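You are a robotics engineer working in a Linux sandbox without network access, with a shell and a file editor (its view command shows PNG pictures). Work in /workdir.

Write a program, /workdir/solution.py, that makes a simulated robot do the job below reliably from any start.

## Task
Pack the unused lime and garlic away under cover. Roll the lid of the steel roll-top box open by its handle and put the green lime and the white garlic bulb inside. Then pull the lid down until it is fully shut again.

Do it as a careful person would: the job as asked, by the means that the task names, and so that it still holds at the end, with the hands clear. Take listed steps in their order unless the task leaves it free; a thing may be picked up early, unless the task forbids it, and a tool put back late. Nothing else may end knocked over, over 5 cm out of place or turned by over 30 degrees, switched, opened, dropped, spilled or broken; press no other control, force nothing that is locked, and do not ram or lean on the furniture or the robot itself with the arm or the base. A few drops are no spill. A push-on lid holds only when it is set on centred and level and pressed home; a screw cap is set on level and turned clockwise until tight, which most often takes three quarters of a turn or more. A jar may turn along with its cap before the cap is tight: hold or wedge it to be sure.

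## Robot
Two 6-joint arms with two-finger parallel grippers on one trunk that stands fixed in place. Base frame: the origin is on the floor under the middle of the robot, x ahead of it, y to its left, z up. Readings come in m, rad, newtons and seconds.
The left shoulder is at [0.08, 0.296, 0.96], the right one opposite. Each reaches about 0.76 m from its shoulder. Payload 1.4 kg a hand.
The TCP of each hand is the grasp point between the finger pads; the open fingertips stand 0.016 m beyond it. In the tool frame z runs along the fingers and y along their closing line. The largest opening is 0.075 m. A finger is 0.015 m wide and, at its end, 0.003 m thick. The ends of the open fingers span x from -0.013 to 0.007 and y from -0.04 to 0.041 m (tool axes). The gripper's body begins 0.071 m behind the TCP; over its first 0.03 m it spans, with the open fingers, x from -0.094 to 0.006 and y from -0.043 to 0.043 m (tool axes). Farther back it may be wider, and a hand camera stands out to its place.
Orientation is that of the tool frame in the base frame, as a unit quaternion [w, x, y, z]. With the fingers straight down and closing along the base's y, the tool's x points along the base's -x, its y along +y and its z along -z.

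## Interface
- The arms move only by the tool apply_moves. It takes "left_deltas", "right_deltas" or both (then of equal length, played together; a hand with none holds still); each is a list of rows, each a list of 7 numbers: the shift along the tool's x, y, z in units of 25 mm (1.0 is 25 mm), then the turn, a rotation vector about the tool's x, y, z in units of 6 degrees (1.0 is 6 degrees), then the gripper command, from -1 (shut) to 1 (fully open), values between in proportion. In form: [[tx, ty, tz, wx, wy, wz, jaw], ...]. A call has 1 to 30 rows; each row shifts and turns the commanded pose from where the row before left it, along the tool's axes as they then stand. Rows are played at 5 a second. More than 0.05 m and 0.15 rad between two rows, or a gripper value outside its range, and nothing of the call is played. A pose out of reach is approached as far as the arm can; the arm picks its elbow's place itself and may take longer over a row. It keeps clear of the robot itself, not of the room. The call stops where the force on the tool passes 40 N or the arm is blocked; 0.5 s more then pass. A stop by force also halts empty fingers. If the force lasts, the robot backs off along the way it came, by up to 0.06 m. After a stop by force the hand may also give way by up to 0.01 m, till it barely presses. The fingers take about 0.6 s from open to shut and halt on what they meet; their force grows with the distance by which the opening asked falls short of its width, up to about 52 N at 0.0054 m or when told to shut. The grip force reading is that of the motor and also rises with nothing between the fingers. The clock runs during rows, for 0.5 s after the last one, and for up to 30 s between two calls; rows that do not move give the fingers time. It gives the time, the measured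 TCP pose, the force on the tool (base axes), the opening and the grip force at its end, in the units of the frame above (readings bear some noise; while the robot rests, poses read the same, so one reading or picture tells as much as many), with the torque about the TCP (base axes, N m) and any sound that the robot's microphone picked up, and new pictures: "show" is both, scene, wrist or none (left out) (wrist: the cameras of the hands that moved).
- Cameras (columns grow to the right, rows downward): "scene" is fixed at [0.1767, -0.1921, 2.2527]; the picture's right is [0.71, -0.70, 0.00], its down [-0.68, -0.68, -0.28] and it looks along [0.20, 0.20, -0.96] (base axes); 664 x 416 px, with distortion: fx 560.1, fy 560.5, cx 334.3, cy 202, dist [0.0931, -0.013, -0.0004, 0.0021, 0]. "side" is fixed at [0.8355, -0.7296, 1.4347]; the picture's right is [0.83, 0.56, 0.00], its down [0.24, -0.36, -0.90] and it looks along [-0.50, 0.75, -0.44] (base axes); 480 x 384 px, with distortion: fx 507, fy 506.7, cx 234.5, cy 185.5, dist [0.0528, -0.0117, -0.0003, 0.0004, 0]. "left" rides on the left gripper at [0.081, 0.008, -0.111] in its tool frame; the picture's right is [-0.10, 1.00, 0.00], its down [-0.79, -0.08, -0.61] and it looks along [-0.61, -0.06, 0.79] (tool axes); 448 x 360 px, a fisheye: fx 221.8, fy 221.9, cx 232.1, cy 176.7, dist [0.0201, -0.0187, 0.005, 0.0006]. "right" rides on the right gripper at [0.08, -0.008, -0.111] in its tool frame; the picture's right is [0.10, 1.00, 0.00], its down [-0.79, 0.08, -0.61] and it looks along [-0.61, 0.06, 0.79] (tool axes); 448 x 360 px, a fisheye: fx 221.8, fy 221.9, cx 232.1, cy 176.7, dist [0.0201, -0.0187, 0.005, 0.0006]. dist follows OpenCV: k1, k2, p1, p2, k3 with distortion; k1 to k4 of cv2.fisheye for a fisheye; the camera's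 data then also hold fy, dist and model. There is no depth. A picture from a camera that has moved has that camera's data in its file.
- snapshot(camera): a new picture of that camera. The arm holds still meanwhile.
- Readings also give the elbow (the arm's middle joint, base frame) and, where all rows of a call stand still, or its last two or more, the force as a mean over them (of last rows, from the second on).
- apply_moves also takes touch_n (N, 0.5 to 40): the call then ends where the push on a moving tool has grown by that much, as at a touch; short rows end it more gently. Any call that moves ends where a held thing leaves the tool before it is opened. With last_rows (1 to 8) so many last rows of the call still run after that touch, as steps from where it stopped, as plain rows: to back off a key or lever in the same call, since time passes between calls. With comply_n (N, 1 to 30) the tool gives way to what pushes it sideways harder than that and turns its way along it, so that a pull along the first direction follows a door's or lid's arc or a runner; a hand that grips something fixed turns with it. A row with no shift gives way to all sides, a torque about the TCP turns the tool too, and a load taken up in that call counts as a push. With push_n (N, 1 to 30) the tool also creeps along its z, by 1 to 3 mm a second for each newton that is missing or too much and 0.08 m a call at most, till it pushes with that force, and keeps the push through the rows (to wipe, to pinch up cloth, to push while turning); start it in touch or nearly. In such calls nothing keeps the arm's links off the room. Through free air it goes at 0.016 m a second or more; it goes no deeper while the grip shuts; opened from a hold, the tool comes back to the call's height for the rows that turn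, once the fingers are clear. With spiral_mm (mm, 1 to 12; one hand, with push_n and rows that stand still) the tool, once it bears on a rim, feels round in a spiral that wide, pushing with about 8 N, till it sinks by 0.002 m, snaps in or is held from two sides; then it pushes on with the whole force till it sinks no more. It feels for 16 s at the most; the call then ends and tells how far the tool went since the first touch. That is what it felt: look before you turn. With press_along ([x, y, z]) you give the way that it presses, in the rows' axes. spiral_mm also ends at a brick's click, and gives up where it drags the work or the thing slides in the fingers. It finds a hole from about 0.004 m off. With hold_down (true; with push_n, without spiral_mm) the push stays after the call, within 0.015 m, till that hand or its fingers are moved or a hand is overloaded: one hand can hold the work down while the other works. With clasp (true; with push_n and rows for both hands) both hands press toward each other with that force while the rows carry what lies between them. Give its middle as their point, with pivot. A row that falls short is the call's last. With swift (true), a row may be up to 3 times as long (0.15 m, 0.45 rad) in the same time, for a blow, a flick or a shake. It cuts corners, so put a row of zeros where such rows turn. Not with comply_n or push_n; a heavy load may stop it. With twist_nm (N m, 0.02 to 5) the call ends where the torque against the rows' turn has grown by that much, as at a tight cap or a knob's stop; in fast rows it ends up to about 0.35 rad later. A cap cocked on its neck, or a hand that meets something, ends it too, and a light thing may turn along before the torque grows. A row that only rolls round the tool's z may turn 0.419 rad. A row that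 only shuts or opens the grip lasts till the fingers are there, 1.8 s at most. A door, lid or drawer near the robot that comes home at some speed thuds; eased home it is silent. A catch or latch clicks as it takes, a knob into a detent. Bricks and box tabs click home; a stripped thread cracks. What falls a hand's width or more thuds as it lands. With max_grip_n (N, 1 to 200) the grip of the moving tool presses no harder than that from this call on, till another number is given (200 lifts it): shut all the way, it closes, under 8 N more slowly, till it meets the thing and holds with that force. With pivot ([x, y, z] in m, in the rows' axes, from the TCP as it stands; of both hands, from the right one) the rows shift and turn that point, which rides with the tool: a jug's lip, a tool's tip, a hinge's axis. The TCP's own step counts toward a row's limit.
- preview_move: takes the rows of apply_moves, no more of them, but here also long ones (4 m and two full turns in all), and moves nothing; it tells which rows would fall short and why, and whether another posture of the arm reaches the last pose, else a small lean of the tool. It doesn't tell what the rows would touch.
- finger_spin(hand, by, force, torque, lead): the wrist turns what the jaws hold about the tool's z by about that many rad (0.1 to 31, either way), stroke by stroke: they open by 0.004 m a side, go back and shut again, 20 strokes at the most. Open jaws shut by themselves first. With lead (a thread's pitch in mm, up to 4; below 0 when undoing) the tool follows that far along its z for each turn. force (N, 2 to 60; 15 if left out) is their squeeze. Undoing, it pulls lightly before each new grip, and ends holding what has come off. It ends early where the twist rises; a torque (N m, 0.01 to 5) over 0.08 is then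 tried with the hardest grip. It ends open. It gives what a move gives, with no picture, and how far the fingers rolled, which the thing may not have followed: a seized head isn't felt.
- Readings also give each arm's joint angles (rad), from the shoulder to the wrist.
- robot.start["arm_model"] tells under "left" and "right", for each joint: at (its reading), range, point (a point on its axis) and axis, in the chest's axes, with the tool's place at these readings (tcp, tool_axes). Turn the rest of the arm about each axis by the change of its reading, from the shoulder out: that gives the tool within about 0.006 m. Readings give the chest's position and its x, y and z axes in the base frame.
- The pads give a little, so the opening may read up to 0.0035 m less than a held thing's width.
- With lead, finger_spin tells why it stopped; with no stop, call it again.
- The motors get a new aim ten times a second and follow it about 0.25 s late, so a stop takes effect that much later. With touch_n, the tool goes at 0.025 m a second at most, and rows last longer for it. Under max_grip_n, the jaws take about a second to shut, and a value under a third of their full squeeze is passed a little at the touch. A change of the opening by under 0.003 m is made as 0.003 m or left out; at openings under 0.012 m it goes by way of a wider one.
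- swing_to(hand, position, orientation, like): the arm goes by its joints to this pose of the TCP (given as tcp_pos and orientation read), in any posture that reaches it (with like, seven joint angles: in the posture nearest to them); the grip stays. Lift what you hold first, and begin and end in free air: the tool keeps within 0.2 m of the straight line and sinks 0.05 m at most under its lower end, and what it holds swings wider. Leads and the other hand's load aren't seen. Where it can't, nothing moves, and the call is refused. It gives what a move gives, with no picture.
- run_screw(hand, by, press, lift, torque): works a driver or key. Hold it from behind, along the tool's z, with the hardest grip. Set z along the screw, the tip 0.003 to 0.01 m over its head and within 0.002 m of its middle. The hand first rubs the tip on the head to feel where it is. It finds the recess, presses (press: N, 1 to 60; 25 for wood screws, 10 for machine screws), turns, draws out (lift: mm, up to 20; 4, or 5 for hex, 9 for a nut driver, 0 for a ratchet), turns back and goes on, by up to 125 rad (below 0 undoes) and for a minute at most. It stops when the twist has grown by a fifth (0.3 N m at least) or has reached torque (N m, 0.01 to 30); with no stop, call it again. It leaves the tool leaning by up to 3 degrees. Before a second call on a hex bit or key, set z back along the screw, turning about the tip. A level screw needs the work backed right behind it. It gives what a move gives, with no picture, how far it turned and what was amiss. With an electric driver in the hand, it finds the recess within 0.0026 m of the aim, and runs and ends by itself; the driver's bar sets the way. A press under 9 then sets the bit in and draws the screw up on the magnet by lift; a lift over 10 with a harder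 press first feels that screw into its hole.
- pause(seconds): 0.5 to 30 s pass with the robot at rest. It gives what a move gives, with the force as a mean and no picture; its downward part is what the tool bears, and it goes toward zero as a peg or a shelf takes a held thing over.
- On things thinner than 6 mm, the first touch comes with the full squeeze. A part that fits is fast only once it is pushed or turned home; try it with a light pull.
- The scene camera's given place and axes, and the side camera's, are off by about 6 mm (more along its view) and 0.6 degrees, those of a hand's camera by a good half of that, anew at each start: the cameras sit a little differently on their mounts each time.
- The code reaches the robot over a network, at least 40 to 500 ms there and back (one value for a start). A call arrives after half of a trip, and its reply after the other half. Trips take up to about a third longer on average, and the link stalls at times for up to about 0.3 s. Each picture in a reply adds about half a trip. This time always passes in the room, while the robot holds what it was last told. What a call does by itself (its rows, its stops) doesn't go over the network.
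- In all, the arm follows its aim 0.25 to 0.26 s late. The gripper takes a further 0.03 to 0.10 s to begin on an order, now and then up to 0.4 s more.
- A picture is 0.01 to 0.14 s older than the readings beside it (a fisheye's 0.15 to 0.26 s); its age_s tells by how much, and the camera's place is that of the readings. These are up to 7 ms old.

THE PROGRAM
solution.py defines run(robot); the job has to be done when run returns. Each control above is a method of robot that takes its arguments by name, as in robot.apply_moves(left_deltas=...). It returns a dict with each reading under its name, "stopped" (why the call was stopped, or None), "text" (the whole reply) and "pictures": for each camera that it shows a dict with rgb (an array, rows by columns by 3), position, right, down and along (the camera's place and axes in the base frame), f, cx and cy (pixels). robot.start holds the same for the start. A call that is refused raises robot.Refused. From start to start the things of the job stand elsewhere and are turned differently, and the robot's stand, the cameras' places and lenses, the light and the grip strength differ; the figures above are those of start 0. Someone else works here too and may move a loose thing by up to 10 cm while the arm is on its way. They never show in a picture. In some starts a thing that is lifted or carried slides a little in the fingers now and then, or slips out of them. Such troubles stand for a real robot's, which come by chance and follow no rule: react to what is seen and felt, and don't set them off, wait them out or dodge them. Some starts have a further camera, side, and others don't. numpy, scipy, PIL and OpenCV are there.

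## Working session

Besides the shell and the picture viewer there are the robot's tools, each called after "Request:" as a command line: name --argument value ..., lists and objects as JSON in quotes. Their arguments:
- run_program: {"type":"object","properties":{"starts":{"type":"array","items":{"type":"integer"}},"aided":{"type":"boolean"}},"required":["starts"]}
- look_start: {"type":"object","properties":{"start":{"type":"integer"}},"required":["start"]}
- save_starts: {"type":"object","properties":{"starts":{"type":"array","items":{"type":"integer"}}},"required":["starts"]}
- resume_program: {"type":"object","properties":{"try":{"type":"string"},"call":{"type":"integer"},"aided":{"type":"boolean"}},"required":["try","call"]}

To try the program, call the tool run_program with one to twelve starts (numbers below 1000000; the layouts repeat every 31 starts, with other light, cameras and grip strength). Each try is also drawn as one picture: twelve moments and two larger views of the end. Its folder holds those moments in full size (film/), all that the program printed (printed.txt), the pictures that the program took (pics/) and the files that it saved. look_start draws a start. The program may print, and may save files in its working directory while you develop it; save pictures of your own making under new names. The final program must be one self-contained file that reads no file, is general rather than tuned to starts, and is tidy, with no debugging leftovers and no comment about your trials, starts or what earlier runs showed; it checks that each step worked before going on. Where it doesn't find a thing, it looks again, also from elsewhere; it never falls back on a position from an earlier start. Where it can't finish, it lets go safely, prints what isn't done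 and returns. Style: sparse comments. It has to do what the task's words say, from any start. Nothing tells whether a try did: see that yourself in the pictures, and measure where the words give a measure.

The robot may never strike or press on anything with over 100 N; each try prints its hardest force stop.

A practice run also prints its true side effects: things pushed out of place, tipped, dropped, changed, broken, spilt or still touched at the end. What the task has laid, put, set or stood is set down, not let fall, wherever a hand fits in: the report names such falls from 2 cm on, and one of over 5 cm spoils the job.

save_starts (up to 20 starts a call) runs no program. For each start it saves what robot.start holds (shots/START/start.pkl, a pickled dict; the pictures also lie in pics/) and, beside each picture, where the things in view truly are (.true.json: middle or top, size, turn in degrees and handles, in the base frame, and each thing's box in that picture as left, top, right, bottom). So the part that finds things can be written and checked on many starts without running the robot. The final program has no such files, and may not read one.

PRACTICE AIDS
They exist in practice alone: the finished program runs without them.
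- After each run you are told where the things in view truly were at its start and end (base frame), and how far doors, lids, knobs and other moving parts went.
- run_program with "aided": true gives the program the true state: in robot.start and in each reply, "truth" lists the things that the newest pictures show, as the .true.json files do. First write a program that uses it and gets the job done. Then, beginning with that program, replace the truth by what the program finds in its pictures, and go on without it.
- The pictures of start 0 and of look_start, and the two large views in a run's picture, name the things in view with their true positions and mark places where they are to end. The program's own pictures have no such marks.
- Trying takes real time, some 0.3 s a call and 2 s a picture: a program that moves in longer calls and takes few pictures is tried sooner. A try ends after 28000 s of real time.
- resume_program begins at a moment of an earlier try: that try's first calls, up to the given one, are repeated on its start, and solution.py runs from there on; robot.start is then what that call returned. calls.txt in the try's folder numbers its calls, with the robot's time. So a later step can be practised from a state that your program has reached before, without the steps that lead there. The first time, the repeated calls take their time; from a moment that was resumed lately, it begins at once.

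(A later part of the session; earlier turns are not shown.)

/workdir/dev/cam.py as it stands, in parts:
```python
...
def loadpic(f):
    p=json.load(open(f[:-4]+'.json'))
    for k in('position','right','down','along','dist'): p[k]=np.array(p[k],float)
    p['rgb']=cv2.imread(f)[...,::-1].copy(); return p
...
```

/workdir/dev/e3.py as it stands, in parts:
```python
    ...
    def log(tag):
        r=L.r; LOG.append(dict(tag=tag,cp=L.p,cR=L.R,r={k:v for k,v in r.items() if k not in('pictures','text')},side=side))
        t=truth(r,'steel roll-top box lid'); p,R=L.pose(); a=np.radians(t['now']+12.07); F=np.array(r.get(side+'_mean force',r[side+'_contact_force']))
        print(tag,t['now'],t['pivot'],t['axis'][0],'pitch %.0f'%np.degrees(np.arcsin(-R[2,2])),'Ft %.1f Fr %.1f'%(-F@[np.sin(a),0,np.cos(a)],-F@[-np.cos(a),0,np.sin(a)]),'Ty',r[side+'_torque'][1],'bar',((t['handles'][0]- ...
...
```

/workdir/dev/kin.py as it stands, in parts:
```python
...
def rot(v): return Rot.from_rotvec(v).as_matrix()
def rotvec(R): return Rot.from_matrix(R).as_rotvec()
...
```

View /workdir/dev/v.png

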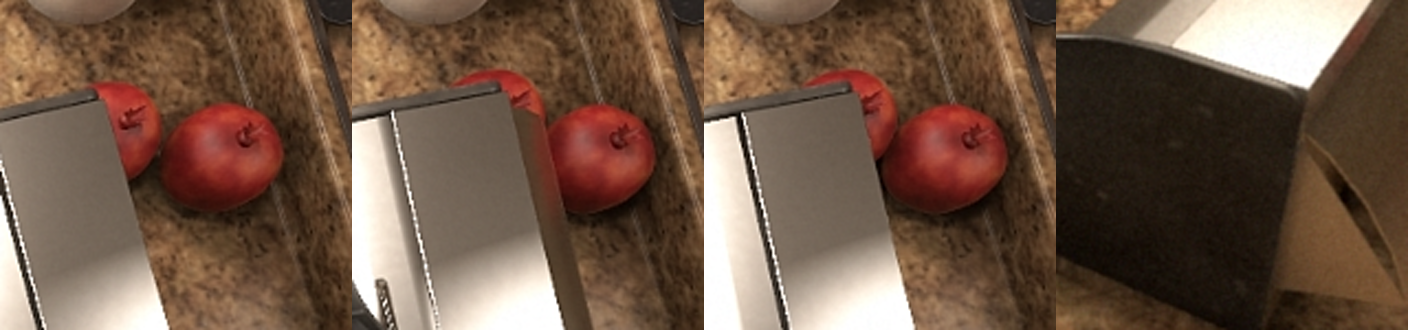

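```bash
cd /workdir; cat > dev/vis.py <<'E'
from scipy.optimize import least_squares
COUNTER = 0.91
CELL = 0.002
AREA = (0.2, 1.0, -0.6, 0.6)

class View:
    def __init__(self, pic):
        self.rgb = np.asarray(pic["rgb"], np.uint8)
        self.origin = np.array(pic["position"], float)
        self.axes = Rot.from_matrix(np.array([pic["right"], pic["down"], pic["along"]]).T).as_matrix()
        self.focal = np.array([pic["f"], pic.get("fy", pic["f"])], float)
        self.centre = np.array([pic["cx"], pic["cy"]], float)
        self.dist = np.r_[np.array(pic.get("dist", []), float), np.zeros(5)]
        self.fisheye = pic.get("model") == "fisheye"
        self.grey = np.log(self.rgb.astype(np.float32).mean(2) + 12)

    def moved(self, R, t):
        other = copy.copy(self)
        other.origin, other.axes = R @ self.origin + t, R @ self.axes
        return other

    def bend(self, c):
        x, y, z = np.moveaxis(c, -1, 0)
        k = self.dist
        if self.fisheye:
            r = np.hypot(x, y) + 1e-9
            a = np.arctan2(r, z)
            b = np.minimum(a * a, 2.0)
            s = a * (1 + b * (k[0] + b * (k[1] + b * (k[2] + b * k[3])))) / r
            return np.stack([x * s, y * s], -1)
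        z = np.maximum(z, 1e-3)
        x, y = x / z, y / z
        r = np.minimum(x * x + y * y, 1.5)
        s = 1 + r * (k[0] + r * (k[1] + r * k[4]))
        return np.stack([x * s + 2 * k[2] * x * y + k[3] * (r + 2 * x * x),
                         y * s + k[2] * (r + 2 * y * y) + 2 * k[3] * x * y], -1)

    def project(self, points):
        return self.bend((points - self.origin) @ self.axes) * self.focal + self.centre

    def inside(self, uv, margin=3):
        h, w = self.grey.shape
        ok = (uv[..., 0] > margin) & (uv[..., 0] < w - 1 - margin) & (uv[..., 1] > margin) & (uv[..., 1] < h - 1 - margin)
        if self.fisheye:
            ok &= np.linalg.norm((uv - self.centre) / self.focal, axis=-1) < 1.0
        return ok

def sample(image, uv):
    flat = np.clip(uv, -1e4, 1e4).astype(np.float32).reshape(-1, 2)
    n = len(flat)
    flat = np.vstack([flat, np.zeros((-n % 1024, 2), np.float32)]).reshape(-1, 1024, 2)
    out = cv2.remap(image, flat, None, cv2.INTER_LINEAR, borderMode=cv2.BORDER_REPLICATE)
    return out.reshape(-1, *image.shape[2:])[:n].reshape(*uv.shape[:-1], *image.shape[2:])

def blur(image, sigma):
    return cv2.GaussianBlur(image, (0, 0), sigma)

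def grid(z):
    xs, ys = np.arange(AREA[0], AREA[1], CELL), np.arange(AREA[2], AREA[3], CELL)
    return np.stack(np.broadcast_arrays(xs[:, None], ys[None], z), -1)

def grain(values, valid):
    weight = valid.astype(np.float32)
    def smooth(v, sigma):
        return blur(v * weight, sigma) / (blur(weight, sigma) + 1e-4)
    band = smooth(values, 0.9) - smooth(values, 4.0)
    return weight * np.clip(band / np.sqrt(smooth(band * band, 6.0) + 0.015 ** 2), -2, 2)

class Counter:
    PATCH = 11
    def __init__(self, scene):
        self.points = grid(COUNTER)
        uv = scene.project(self.points)
        self.valid = scene.inside(uv)
        self.map = grain(sample(scene.grey, uv), self.valid)

    def matches(self, view, free, reach):
        uv = view.project(self.points)
        ray = self.points - view.origin
        valid = view.inside(uv) & (-ray[..., 2] > 0.3 * np.linalg.norm(ray, axis=-1)) & (sample(free, uv) > 0.5)
        seen = grain(sample(blur(view.grey, 0.8), uv), valid)
        n = self.PATCH
        whole = cv2.blur((valid & self.valid).astype(np.float32), (2 * n + 1,) * 2) > 0.9
        edge = n + reach
        cells = np.argwhere(whole[edge:-edge:7, edge:-edge:7]) * 7 + edge
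        cells = cells[np.argsort(np.linalg.norm(ray[cells[:, 0], cells[:, 1]], axis=-1))[:400]]
        pixels, places = [], []
        for i, j in cells:
            score = cv2.matchTemplate(self.map[i - edge:i + edge + 1, j - edge:j + edge + 1],
                                      seen[i - n:i + n + 1, j - n:j + n + 1], cv2.TM_CCOEFF_NORMED)
            a, b = np.unravel_index(score.argmax(), score.shape)
            if score[a, b] > 0.5 and 0 < a < 2 * reach and 0 < b < 2 * reach:
                shift = np.array([a + summit(score[a - 1:a + 2, b]), b + summit(score[a, b - 1:b + 2])]) - reach
                pixels.append(self.points[i, j])
                places.append(self.points[i, j] + np.r_[shift * CELL, 0])
        return np.reshape(pixels, (-1, 3)), np.reshape(places, (-1, 3))

    def register(self, view, free, tcp, spread=(0.02, 0.08)):
        R, t, count = np.eye(3), np.zeros(3), 0
        for reach, tol in ((25, 0.004), (8, 0.002), (4, 0.0015)):
            seen, places = self.matches(view.moved(R, t), free, reach)
            if len(seen) < 8:
                return None
            rays = (seen - t) @ R - view.origin
            def miss(x, pick=slice(None)):
                turn_ = rot(x[3:])
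                origin, d = turn_ @ (view.origin - tcp) + tcp + x[:3], rays[pick] @ turn_.T
                return (origin + d * ((COUNTER - origin[2]) / d[:, 2:]) - places[pick])[:, :2]
            def cost(x, pick):
                return np.r_[miss(x, pick).ravel() / tol, x[:3] / spread[0], x[3:] / spread[1]]
            x = np.r_[R @ tcp + t - tcp, rotvec(R)]
            shift = (places - seen)[:, :2]
            near = np.linalg.norm(shift[:, None] - shift, axis=-1) < 0.004 + 0.12 * np.linalg.norm(seen[:, None] - seen, axis=-1).clip(0, 0.08)
            pick = near[near.sum(1).argmax()]
            for _ in range(3):
                if pick.sum() < 6:
                    return None
                x = least_squares(cost, x, args=(pick,), loss="soft_l1", x_scale=[0.01] * 3 + [0.05] * 3).x
                pick = np.linalg.norm(miss(x), axis=1) < 1.5 * tol
            R = rot(x[3:])
            t = tcp + x[:3] - R @ tcp
            count = pick.sum()
        J = least_squares(cost, x, args=(pick,), max_nfev=1).jac
        return R, t, count, len(seen), np.sqrt(np.diag(np.linalg.inv(J.T @ J))), np.linalg.norm(miss(x, pick), axis=1).mean()

def summit(v):
    return 0.5 * (v[0] - v[2]) / min(v[0] - 2 * v[1] + v[2], -1e-6)
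E
cat > dev/t1.py <<'E'
import copy,glob,time,sys
for f in('kin','cam','vis'): exec(open(f'dev/{f}.py').read())
for run in sys.argv[1:]:
    sc=View(loadpic(run+'/pics/000_scene.png')); M=Counter(sc)
    for f in sorted(glob.glob(run+'/pics/*_left.png')+glob.glob(run+'/pics/*_right.png'))[2:16]:
        v=View(loadpic(f)); sg=1 if 'left' in f else -1
        Rc=Rot.from_matrix(np.array([[-0.1*sg,1,0],[-0.79,-0.08*sg,-0.61],[-0.61,-0.06*sg,0.79]]).T).as_matrix()
        Rt=v.axes@Rc.T; tcp=v.origin-Rt@[0.081,0.008*sg,-0.111]
        free=np.ones(v.grey.shape,np.float32); free[250:,120:360]=0
        t0=time.time(); o=M.register(v,free,tcp)
        if o is None: print(f[-13:],None); continue
        R,t,n,m,sd,res=o
        print(f[-13:],tcp.round(3),'d',((R@tcp+t-tcp)*1000).round(1),'r',np.degrees(rotvec(R)).round(1),n,m,(sd[:3]*1000).round(1),np.degrees(sd[3:]).round(1),'%.1f %.1fs'%(res*1000,time.time()-t0))
E
python3 dev/t1.py runs/007_start6 runs/004_start0 runs/006_start2
```

```text
002_right.png [ 0.421 -0.058  1.083] d [-4.3  1.5 -1.9] r [2.1 0.7 1.2] 137 188 [0.8 0.9 0.7] [0.3 0.3 0.1] 0.6 0.3s
004_right.png [ 0.491 -0.057  0.963] d [-3.5 -0.5 -0.3] r [ 1.7 -0.3  1.5] 54 93 [0.3 0.4 0.6] [0.2 0.2 0.1] 0.7 0.3s
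005_right.png [ 0.495 -0.055  0.966] d [-2.3 -1.4 -2.3] r [3.1 0.3 1.7] 50 77 [0.3 0.6 0.5] [0.7 0.2 0.2] 0.5 0.3s
007_right.png [ 0.497 -0.057  0.968] d [-3.9  1.5 -2.6] r [ 2.8 -0.2  1.7] 53 71 [0.6 0.5 0.8] [0.5 0.5 0.3] 0.4 0.3s
008_right.png [ 0.501 -0.058  0.983] d [-4.3  1.7 -2.2] r [ 2.3 -0.2  1.8] 75 98 [0.6 0.4 0.7] [0.3 0.4 0.2] 0.4 0.3s
009_right.png [ 0.507 -0.059  1.002] d [-3.9  1.5 -1.9] r [2.3 0.1 1.8] 105 131 [0.6 0.4 0.7] [0.3 0.3 0.2] 0.4 0.3s
011_right.png [ 0.52  -0.06   1.027] d [-3.7  1.  -1.5] r [ 2.4 -0.2  1.9] 131 154 [0.6 0.4 0.8] [0.2 0.2 0.1] 0.4 0.3s
012_right.png [ 0.53  -0.061  1.043] d [-4.3  1.1 -0.9] r [ 2.4 -0.4  1.9] 151 180 [0.6 0.4 0.7] [0.2 0.2 0.1] 0.4 0.3s
013_right.png [ 0.542 -0.062  1.057] d [-5.7  1.1 -1.6] r [ 2.3 -0.7  1.9] 146 169 [0.6 0.4 0.7] [0.2 0.2 0.1] 0.4 0.3s
015_right.png [ 0.556 -0.064  1.072] d [-3.   0.6 -1.2] r [ 2.3 -0.   1.9] 140 169 [0.6 0.5 0.7] [0.2 0.2 0.1] 0.4 0.3s
016_right.png [ 0.57  -0.065  1.084] d [-4.2  1.7  3.8] r [ 1.2 -0.7  2. ] 122 167 [0.8 0.7 0.9] [0.3 0.2 0.1] 0.5 0.3s
017_right.png [ 0.582 -0.066  1.092] d [-0.5 -0.2 -8.4] r [3.2 0.5 2.2] 86 125 [1.3 0.8 1.2] [0.3 0.3 0.2] 0.7 0.3s
019_right.png [ 0.596 -0.068  1.1  ] d [-0.1 -0.5 -2.7] r [2.1 0.2 2.5] 74 77 [1.5 1.1 1.1] [0.4 0.3 0.2] 0.4 0.3s
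020_right.png [ 0.613 -0.069  1.108] d [ 2.2 -1.1 -6. ] r [2.3 0.7 2.5] 65 83 [1.9 1.2 1.2] [0.4 0.4 0.2] 0.5 0.3s
/003_left.png [0.348 0.081 1.065] d [ 10.7  -9.5 -10.2] r [ 2.5  1.4 -0.6] 69 97 [1.1 0.9 1. ] [0.3 0.3 0.2] 0.9 0.3s
/004_left.png [0.401 0.062 1.001] d [ 8.2 -9.4 -9.4] r [ 2.5  1.3 -0.2] 72 89 [0.6 0.6 0.7] [0.1 0.2 0.1] 0.8 0.3s
/006_left.png [0.446 0.049 0.962] d [-2.4 11.9  5.1] r [4.5 2.4 1.2] 32 72 [1.7 1.4 1.6] [0.3 0.3 0.4] 1.1 0.3s
/008_left.png [0.451 0.047 0.969] d [  7.9  -5.9 -10.4] r [ 0.2 -0.9  0.3] 26 36 [0.7 1.1 1. ] [0.4 0.4 0.4] 0.7 0.3s
/009_left.png [0.452 0.046 0.974] d [  8.1  -6.5 -11.3] r [1.9 0.2 0.2] 35 45 [0.8 0.8 0.8] [0.6 0.6 0.6] 1.0 0.3s
/010_left.png [0.458 0.048 0.991] d [  6.3  -9.  -11.1] r [ 2.2  0.9 -0.6] 58 76 [0.6 0.5 0.7] [0.3 0.3 0.3] 0.9 0.3s
/011_left.png [0.47  0.049 1.016] d [  6.5 -10.8  -8.9] r [ 3.1  2.  -0.5] 68 97 [0.7 0.6 0.7] [0.3 0.3 0.2] 0.9 0.3s
/012_left.png [0.503 0.05  1.065] d [ 10.8 -14.   -3.9] r [ 3.7  2.1 -1.3] 90 123 [1.  0.7 1.1] [0.3 0.3 0.2] 1.1 0.3s
/013_left.png [0.536 0.05  1.093] d [  8.4 -14.2 -14.5] r [ 1.4  1.7 -0.5] 75 97 [1.5 0.9 1.2] [0.3 0.4 0.2] 0.6 0.3s
/014_left.png [0.574 0.05  1.115] d [  5.1 -13.2 -13.1] r [ 1.2  0.9 -0.1] 58 69 [1.9 1.4 1. ] [0.4 0.4 0.2] 0.6 0.3s
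/015_left.png [0.605 0.05  1.126] d [  6.8 -14.8 -15.7] r [ 0.8  1.3 -0.7] 41 62 [2.1 1.6 1.5] [0.4 0.4 0.3] 0.6 0.4s
/016_left.png [0.643 0.046 1.131] d [48.2 40.9  9.7] r [0.3 1.2 1.4] 14 30 [4.5 3.7 2.6] [0.9 0.9 0.4] 0.8 0.4s
/018_left.png None
/019_left.png [0.566 0.072 1.164] d [  6.8  -9.6 -14.9] r [0.8 1.3 0.3] 58 77 [2.5 1.6 1.4] [0.4 0.5 0.2] 0.5 0.3s
002_right.png [ 0.403 -0.09   1.082] d [-2.9 -5.2 -6. ] r [ 1.1 -0.2 -1.8] 112 174 [1.2 1.  0.7] [0.3 0.4 0.2] 0.6 0.3s
004_right.png [ 0.474 -0.09   0.967] d [-3.2 -6.4 -3.1] r [ 1.7 -0.2 -1.8] 58 91 [0.5 0.3 0.4] [0.2 0.4 0.2] 0.6 0.3s
005_right.png [ 0.475 -0.089  0.968] d [-2.7 -7.7 -2.5] r [ 1.6 -0.3 -1.7] 72 93 [0.5 0.5 0.4] [0.5 0.4 0.2] 0.7 0.3s
007_right.png [ 0.479 -0.09   0.98 ] d [-2.9 -6.1 -4.4] r [ 1.3  0.3 -1.6] 85 101 [0.5 0.5 0.5] [0.5 0.4 0.2] 0.8 0.3s
008_right.png [ 0.482 -0.09   0.992] d [-3.  -6.2 -4.7] r [ 1.7  0.5 -1.4] 102 118 [0.5 0.5 0.5] [0.4 0.3 0.2] 0.7 0.3s
009_right.png [ 0.487 -0.091  1.006] d [-4.  -5.2 -5.3] r [ 1.2  0.1 -1.4] 94 109 [0.7 0.6 0.6] [0.4 0.4 0.2] 0.6 0.3s
011_right.png [ 0.493 -0.091  1.018] d [-3.5 -4.9 -5.6] r [ 1.   0.7 -1.4] 111 126 [0.5 0.6 0.4] [0.3 0.3 0.1] 0.6 0.3s
012_right.png [ 0.503 -0.091  1.036] d [-2.7 -4.4 -6.6] r [ 0.9  1.  -1.2] 125 153 [0.7 0.6 0.6] [0.3 0.3 0.1] 0.5 0.3s
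013_right.png [ 0.515 -0.092  1.054] d [-4.2 -3.5 -4.5] r [ 0.6  0.3 -1.3] 144 162 [0.7 0.6 0.7] [0.3 0.3 0.1] 0.6 0.4s
015_right.png [ 0.529 -0.092  1.07 ] d [-3.8 -3.8 -6.3] r [ 1.   0.5 -1.3] 130 152 [0.8 0.7 0.9] [0.3 0.3 0.1] 0.4 0.3s
016_right.png [ 0.546 -0.092  1.087] d [-3.6 -3.5 -6.2] r [ 0.8  0.5 -1.3] 127 152 [0.9 0.8 0.8] [0.3 0.3 0.1] 0.4 0.3s
017_right.png [ 0.561 -0.092  1.098] d [-4.1 -2.8 -5.7] r [ 0.7  0.4 -1.2] 100 115 [1.1 1.2 1.5] [0.4 0.3 0.1] 0.4 0.3s
019_right.png [ 0.573 -0.092  1.106] d [-2.  -2.8 -8.8] r [ 1.   1.1 -1. ] 80 89 [1.4 1.3 0.8] [0.4 0.4 0.1] 0.4 0.3s
020_right.png [ 0.589 -0.092  1.115] d [-1.6  1.1  3.8] r [-1.2  0.5 -0.7] 53 75 [2.6 2.2 3.4] [0.8 0.6 0.3] 0.5 0.3s
```

```bash
cd /workdir; cat > dev/box.py <<'E'
G = dict(inner=0.181, outer=0.19, rim=0.175, lid=0.168, seam=0.0, back=0.087, top=0.183, front=-0.168, hh=0.048, foot=0.01)
BAR, BAR_ANGLE = 0.2055, np.radians(12)

def arc_point(radius, angle, y=0.0):
    return np.stack(np.broadcast_arrays(-radius * np.cos(angle), y, 0.01 + radius * np.sin(angle)), -1)

def segments(path, n):
    path = np.array(path, float)
    along = np.r_[0, np.cumsum(np.linalg.norm(np.diff(path, axis=0), axis=1))]
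    s = (np.arange(n) + 0.5) / n * along[-1]
    return np.stack([np.stack([np.interp(s + d, along, c) for c in path.T], -1) for d in (-0.001, 0.001)], 1)

def handle_edges(lid):
    a, h = lid + BAR_ANGLE, G['hh']
    return segments([arc_point(r, a, y) for r, y in ((0.172, -h), (BAR - 0.007, -h), (BAR, 0.007 - h), (BAR, h - 0.007), (BAR - 0.007, h), (0.172, h))], 24)

def body_edges(parts=False):
    def side(y,r):
        return [*arc_point(r, np.linspace(0.1, np.pi / 2, 12), y), (G['back'], y, 0.01 + r)]
    def across(x, z):
        return [(x, -0.175, z), (x, 0.175, z)]
    P = [segments(side(s * G['inner'],G['rim']-0.003), 30) for s in (-1, 1)] + [segments(side(s * G['outer'],G['rim']-0.002), 30) for s in (-1, 1)]
    P += [segments(across(G['seam'], G['top']), 30), segments(across(G['back'], G['top']), 20), segments(across(G['front'], G['foot']), 30)]
    return P if parts else np.vstack(P)

def place_points(poses, points):
    poses = np.asarray(poses)
    x, y, yaw, dz = poses.reshape(-1, 4).T.reshape(4, -1, *[1] * (points.ndim - 1))
    c, s = np.cos(yaw), np.sin(yaw)
    out = np.stack([x + c * points[..., 0] - s * points[..., 1], y + s * points[..., 0] + c * points[..., 1], COUNTER + dz + points[..., 2]], -1)
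    return out.reshape(*poses.shape[:-1], *points.shape)

def edge_field(view):
    smooth = blur(view.grey, 0.7)
    g = (cv2.Scharr(smooth, -1, 1, 0) + 1j * cv2.Scharr(smooth, -1, 0, 1)) / 32
    field = g * g / (np.abs(g) ** 2 + 0.07 ** 2)
    return np.dstack([field.real, field.imag]).astype(np.float32)

def edge_support(view, field, edges):
    uv = view.project(edges)
    mid, d = uv.mean(-2), uv[..., 1, :] - uv[..., 0, :]
    f = sample(field, mid)
    score = (f[..., 0] * (d[..., 1] ** 2 - d[..., 0] ** 2) - 2 * f[..., 1] * d[..., 0] * d[..., 1]) / ((d * d).sum(-1) + 1e-9)
    return score * view.inside(mid)

def lattice(*axes):
    return np.stack(np.meshgrid(*axes, indexing="ij"), -1).reshape(-1, len(axes))

def climb(score, start, step, rounds):
    moves = lattice(*[(0, -1, 1)] * len(step))
    best, step = np.array(start, float), np.array(step, float)
    while rounds:
        tries = best + moves * step
        values = score(tries)
        best = tries[values.argmax()]
        if values.argmax() == 0:
            step, rounds = step / 2, rounds - 1
    return best, values.max()

def find_box(view, lid=0.0):
    field = edge_field(view)
    edges = np.vstack([body_edges(), handle_edges(lid)])
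    def scorer(sigma, part):
        soft = blur(field, sigma)
        return lambda poses: edge_support(view, soft, place_points(poses, part)).mean(-1)
    poses = lattice(np.arange(0.45, 0.95, 0.012), np.arange(-0.36, 0.36, 0.012), np.radians(np.arange(-32, 33, 4)), [0])
    coarse = scorer(3.0, edges[::4])
    values = np.concatenate([coarse(part) for part in np.array_split(poses, 20)])
    medium, fine, found = scorer(1.8, edges[::2]), scorer(0.8, edges), []
    for _ in range(12):
        seed = poses[values.argmax()]
        values[np.abs((poses - seed) * (1, 1, 0.2, 0)).max(1) < 0.02] = -1
        seed = climb(medium, seed, (0.004, 0.004, 0.02, 0.012), 2)[0]
        found.append(climb(fine, seed, (0.002, 0.002, 0.01, 0.006), 3))
    found.sort(key=lambda f: -f[1])
    return found
E
cat > dev/t2.py <<'E'
import copy,glob,time,sys
for f in('kin','cam','vis','box'): exec(open(f'dev/{f}.py').read())
out={}
for s in range(40):
    v=View(pickle.load(open(f'shots/{s}/start.pkl','rb'))['pictures']['scene']); T=tr(s)['steel roll-top box lid']
    t0=time.time(); F=find_box(v); b,sc=F[0]
    other=[f[1] for f in F if np.abs(f[0]-b)[:2].max()>0.01]
    print(s,((b[:2]-T['pivot'][:2])*1000).round(0),'%.1f dz %.0f'%(np.degrees(b[2]+np.arcsin(T['axis'][0])),b[3]*1000),'%.2f %.2f %.1fs'%(sc,max(other+[0]),time.time()-t0),end=' | ' if s%2==0 else '\n')
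    out[s]=b
pickle.dump(out,open('dev/boxfit.pkl','wb'))
E
python3 dev/t2.py
```

```text
0 [ 7. -6.] 0.6 dz -14 0.52 0.31 1.3s | 1 [17. 16.] 0.4 dz -16 0.49 0.26 1.2s
2 [ 6. -2.] -0.4 dz -15 0.54 0.27 1.4s | 3 [3. 3.] 1.0 dz -6 0.52 0.32 1.2s
4 [-4.  2.] 0.0 dz -8 0.41 0.25 1.3s | 5 [ 4. -3.] -0.9 dz -2 0.48 0.26 1.3s
6 [-1. -5.] -0.7 dz -2 0.54 0.33 1.3s | 7 [-6. -1.] 0.3 dz 2 0.50 0.25 1.2s
8 [-2.  0.] -0.2 dz -10 0.47 0.25 1.4s | 9 [1. 4.] -1.3 dz -3 0.49 0.25 1.3s
10 [-7. -2.] -0.1 dz 9 0.53 0.26 1.3s | 11 [-1.  9.] 0.7 dz -14 0.52 0.31 1.2s
12 [-4.  2.] -0.6 dz -10 0.48 0.25 1.3s | 13 [11. -2.] -0.4 dz -5 0.43 0.26 1.4s
14 [ 3. -0.] 0.3 dz 2 0.54 0.28 1.5s | 15 [4. 1.] 0.6 dz 2 0.53 0.29 1.1s
16 [11. -0.] -0.1 dz 14 0.54 0.28 1.2s | 17 [2. 5.] -0.1 dz -9 0.50 0.25 1.4s
18 [ -2. -13.] 0.0 dz 2 0.46 0.25 1.3s | 19 [2. 8.] -0.1 dz -3 0.50 0.24 1.2s
20 [ 9. -5.] 0.2 dz 3 0.48 0.24 1.1s | 21 [  2. -14.] -0.3 dz -5 0.52 0.31 1.2s
22 [-5.  1.] 0.4 dz -8 0.49 0.29 1.3s | 23 [1. 3.] -0.1 dz -5 0.49 0.31 1.3s
24 [-11.  -3.] 0.1 dz 8 0.40 0.22 1.2s | 25 [-4. -8.] 0.1 dz 5 0.47 0.30 1.2s
26 [-0. -3.] 0.7 dz -3 0.49 0.31 1.4s | 27 [9. 6.] 0.1 dz 0 0.54 0.28 1.3s
28 [19. -3.] -0.3 dz -10 0.52 0.26 1.2s | 29 [-6. -7.] -0.1 dz 8 0.49 0.30 1.1s
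30 [ 5. -3.] 0.3 dz -14 0.50 0.28 1.3s | 31 [-0. -0.] -0.0 dz -3 0.51 0.27 1.3s
32 [ 3. -7.] 0.4 dz 2 0.52 0.24 1.2s | 33 [-10.  -4.] -0.3 dz -6 0.50 0.22 1.0s
34 [12. -4.] 0.0 dz -14 0.53 0.33 1.2s | 35 [ 6. -7.] -0.0 dz 0 0.50 0.27 1.3s
36 [  9. -15.] -0.1 dz 15 0.47 0.30 1.3s | 37 [ 7. 10.] -0.7 dz 0 0.45 0.30 1.2s
38 [5. 4.] -0.5 dz -2 0.48 0.26 1.2s | 39 [12.  7.] 0.2 dz -14 0.51 0.30 1.2s
```

```bash
cd /workdir; cat > dev/t3.py <<'E'
import copy,glob,time,sys
for f in('kin','cam','vis','box'): exec(open(f'dev/{f}.py').read())
B=pickle.load(open('dev/boxfit.pkl','rb'))
V=[View(pickle.load(open(f'shots/{s}/start.pkl','rb'))['pictures']['scene']) for s in range(40)]
F=[blur(edge_field(v),0.6) for v in V]
def E(): return np.vstack([body_edges(),handle_edges(0)])
def total():
    e=E(); return np.mean([edge_support(V[s],F[s],place_points(B[s],e)).mean() for s in range(40)])
for it in range(3):
    for k in ['inner','outer','rim','seam','back','top','front','hh']:
        v0=G[k]; ds=np.arange(-5,6)*0.001; r=[]
        for d in ds: G[k]=v0+d; r.append(total())
        G[k]=round(v0+ds[np.argmax(r)],4)
        if it==0: print(k,v0,((np.array(r)-max(r))*1000).round(0))
    e=E()
    for s in range(40): B[s]=climb(lambda P:edge_support(V[s],F[s],place_points(P,e)).mean(-1),B[s],(0.001,0.001,0.005,0.004),3)[0]
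    print(G,total(),np.mean([[*(B[s][:2]-tr(s)['steel roll-top box lid']['pivot'][:2]),B[s][3]] for s in range(40)],0))
for i,p in enumerate(body_edges(True)+[handle_edges(0)]): print(i,np.mean([edge_support(V[s],F[s],place_points(B[s],p)).mean() for s in range(40)]).round(2),end='; ')
def over(v,b,lid,k=2.5,crop=None):
    im=cv2.resize(v.rgb[...,::-1],None,fx=k,fy=k,interpolation=cv2.INTER_CUBIC)
    for p in (v.project(place_points(b,np.vstack([body_edges(),handle_edges(lid)]))).mean(1)+0.5)*k-0.5: cv2.circle(im,tuple(p.round().astype(int)),1,(0,255,0),-1)
    x,y=crop; return im[int(y*k):int(y*k)+700,int(x*k):int(x*k)+700]
ims=[over(V[2],B[2],0,crop=(350,70))]
for run,f,s in(('runs/004_start0','003_left',0),('runs/006_start2','002_right',2)):
    v=View(loadpic(f'{run}/pics/{f}.png')); sg=1 if 'left' in f else -1
    Rc=Rot.from_matrix(np.array([[-0.1*sg,1,0],[-0.79,-0.08*sg,-0.61],[-0.61,-0.06*sg,0.79]]).T).as_matrix()
    Rt=v.axes@Rc.T; tcp=v.origin-Rt@[0.081,0.008*sg,-0.111]
    free=np.ones(v.grey.shape,np.float32); free[250:,120:360]=0
    R,t,*_=Counter(V[s].moved(np.eye(3),-Z*B[s][3])).register(v,free,tcp)
    ims.append(over(v.moved(R,t),B[s]*[1,1,1,0],0,crop=(160 if sg>0 else 30,0)))
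cv2.imwrite('dev/v.png',np.hstack(ims))
E
python3 dev/t3.py
```

```text
inner 0.181 [-118.  -77.  -37.   -9.    0.   -3.  -17.  -32.  -41.  -46.  -51.]
outer 0.19 [ -21.  -26.  -32.  -27.  -11.    0.   -8.  -32.  -63.  -90. -109.]
rim 0.175 [-36. -24. -14.  -5.  -1.   0.  -3. -10. -21. -34. -50.]
seam 0.0 [-101.  -82.  -52.  -21.   -3.    0.   -9.  -19.  -16.   -6.   -6.]
back 0.087 [-40. -38. -33. -22.  -9.  -0.   0.  -9. -23. -37. -46.]
top 0.183 [-31. -19.  -9.  -3.   0.  -0.  -4. -10. -18. -28. -37.]
front -0.168 [-12.  -5.  -0.   0.  -4. -10. -17. -22. -25. -27. -27.]
hh 0.048 [-19. -18. -18. -18. -17. -17. -14. -11.  -8.  -4.   0.]
{'inner': np.float64(0.18), 'outer': np.float64(0.19), 'rim': np.float64(0.175), 'lid': 0.168, 'seam': np.float64(0.0), 'back': np.float64(0.088), 'top': np.float64(0.182), 'front': np.float64(-0.17), 'hh': np.float64(0.053), 'foot': 0.01} 0.554896431081366 [ 0.0028 -0.0007 -0.0035]
{'inner': np.float64(0.18), 'outer': np.float64(0.19), 'rim': np.float64(0.175), 'lid': 0.168, 'seam': np.float64(0.0), 'back': np.float64(0.088), 'top': np.float64(0.182), 'front': np.float64(-0.171), 'hh': np.float64(0.055), 'foot': 0.01} 0.5621726334880556 [ 0.0031 -0.0007 -0.0042]
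{'inner': np.float64(0.18), 'outer': np.float64(0.19), 'rim': np.float64(0.175), 'lid': 0.168, 'seam': np.float64(0.0), 'back': np.float64(0.088), 'top': np.float64(0.182), 'front': np.float64(-0.171), 'hh': np.float64(0.055), 'foot': 0.01} 0.5621726334880556 [ 0.0031 -0.0007 -0.0042]
0 0.61; 1 0.69; 2 0.54; 3 0.56; 4 0.85; 5 0.5; 6 0.28; 7 0.41; 
```

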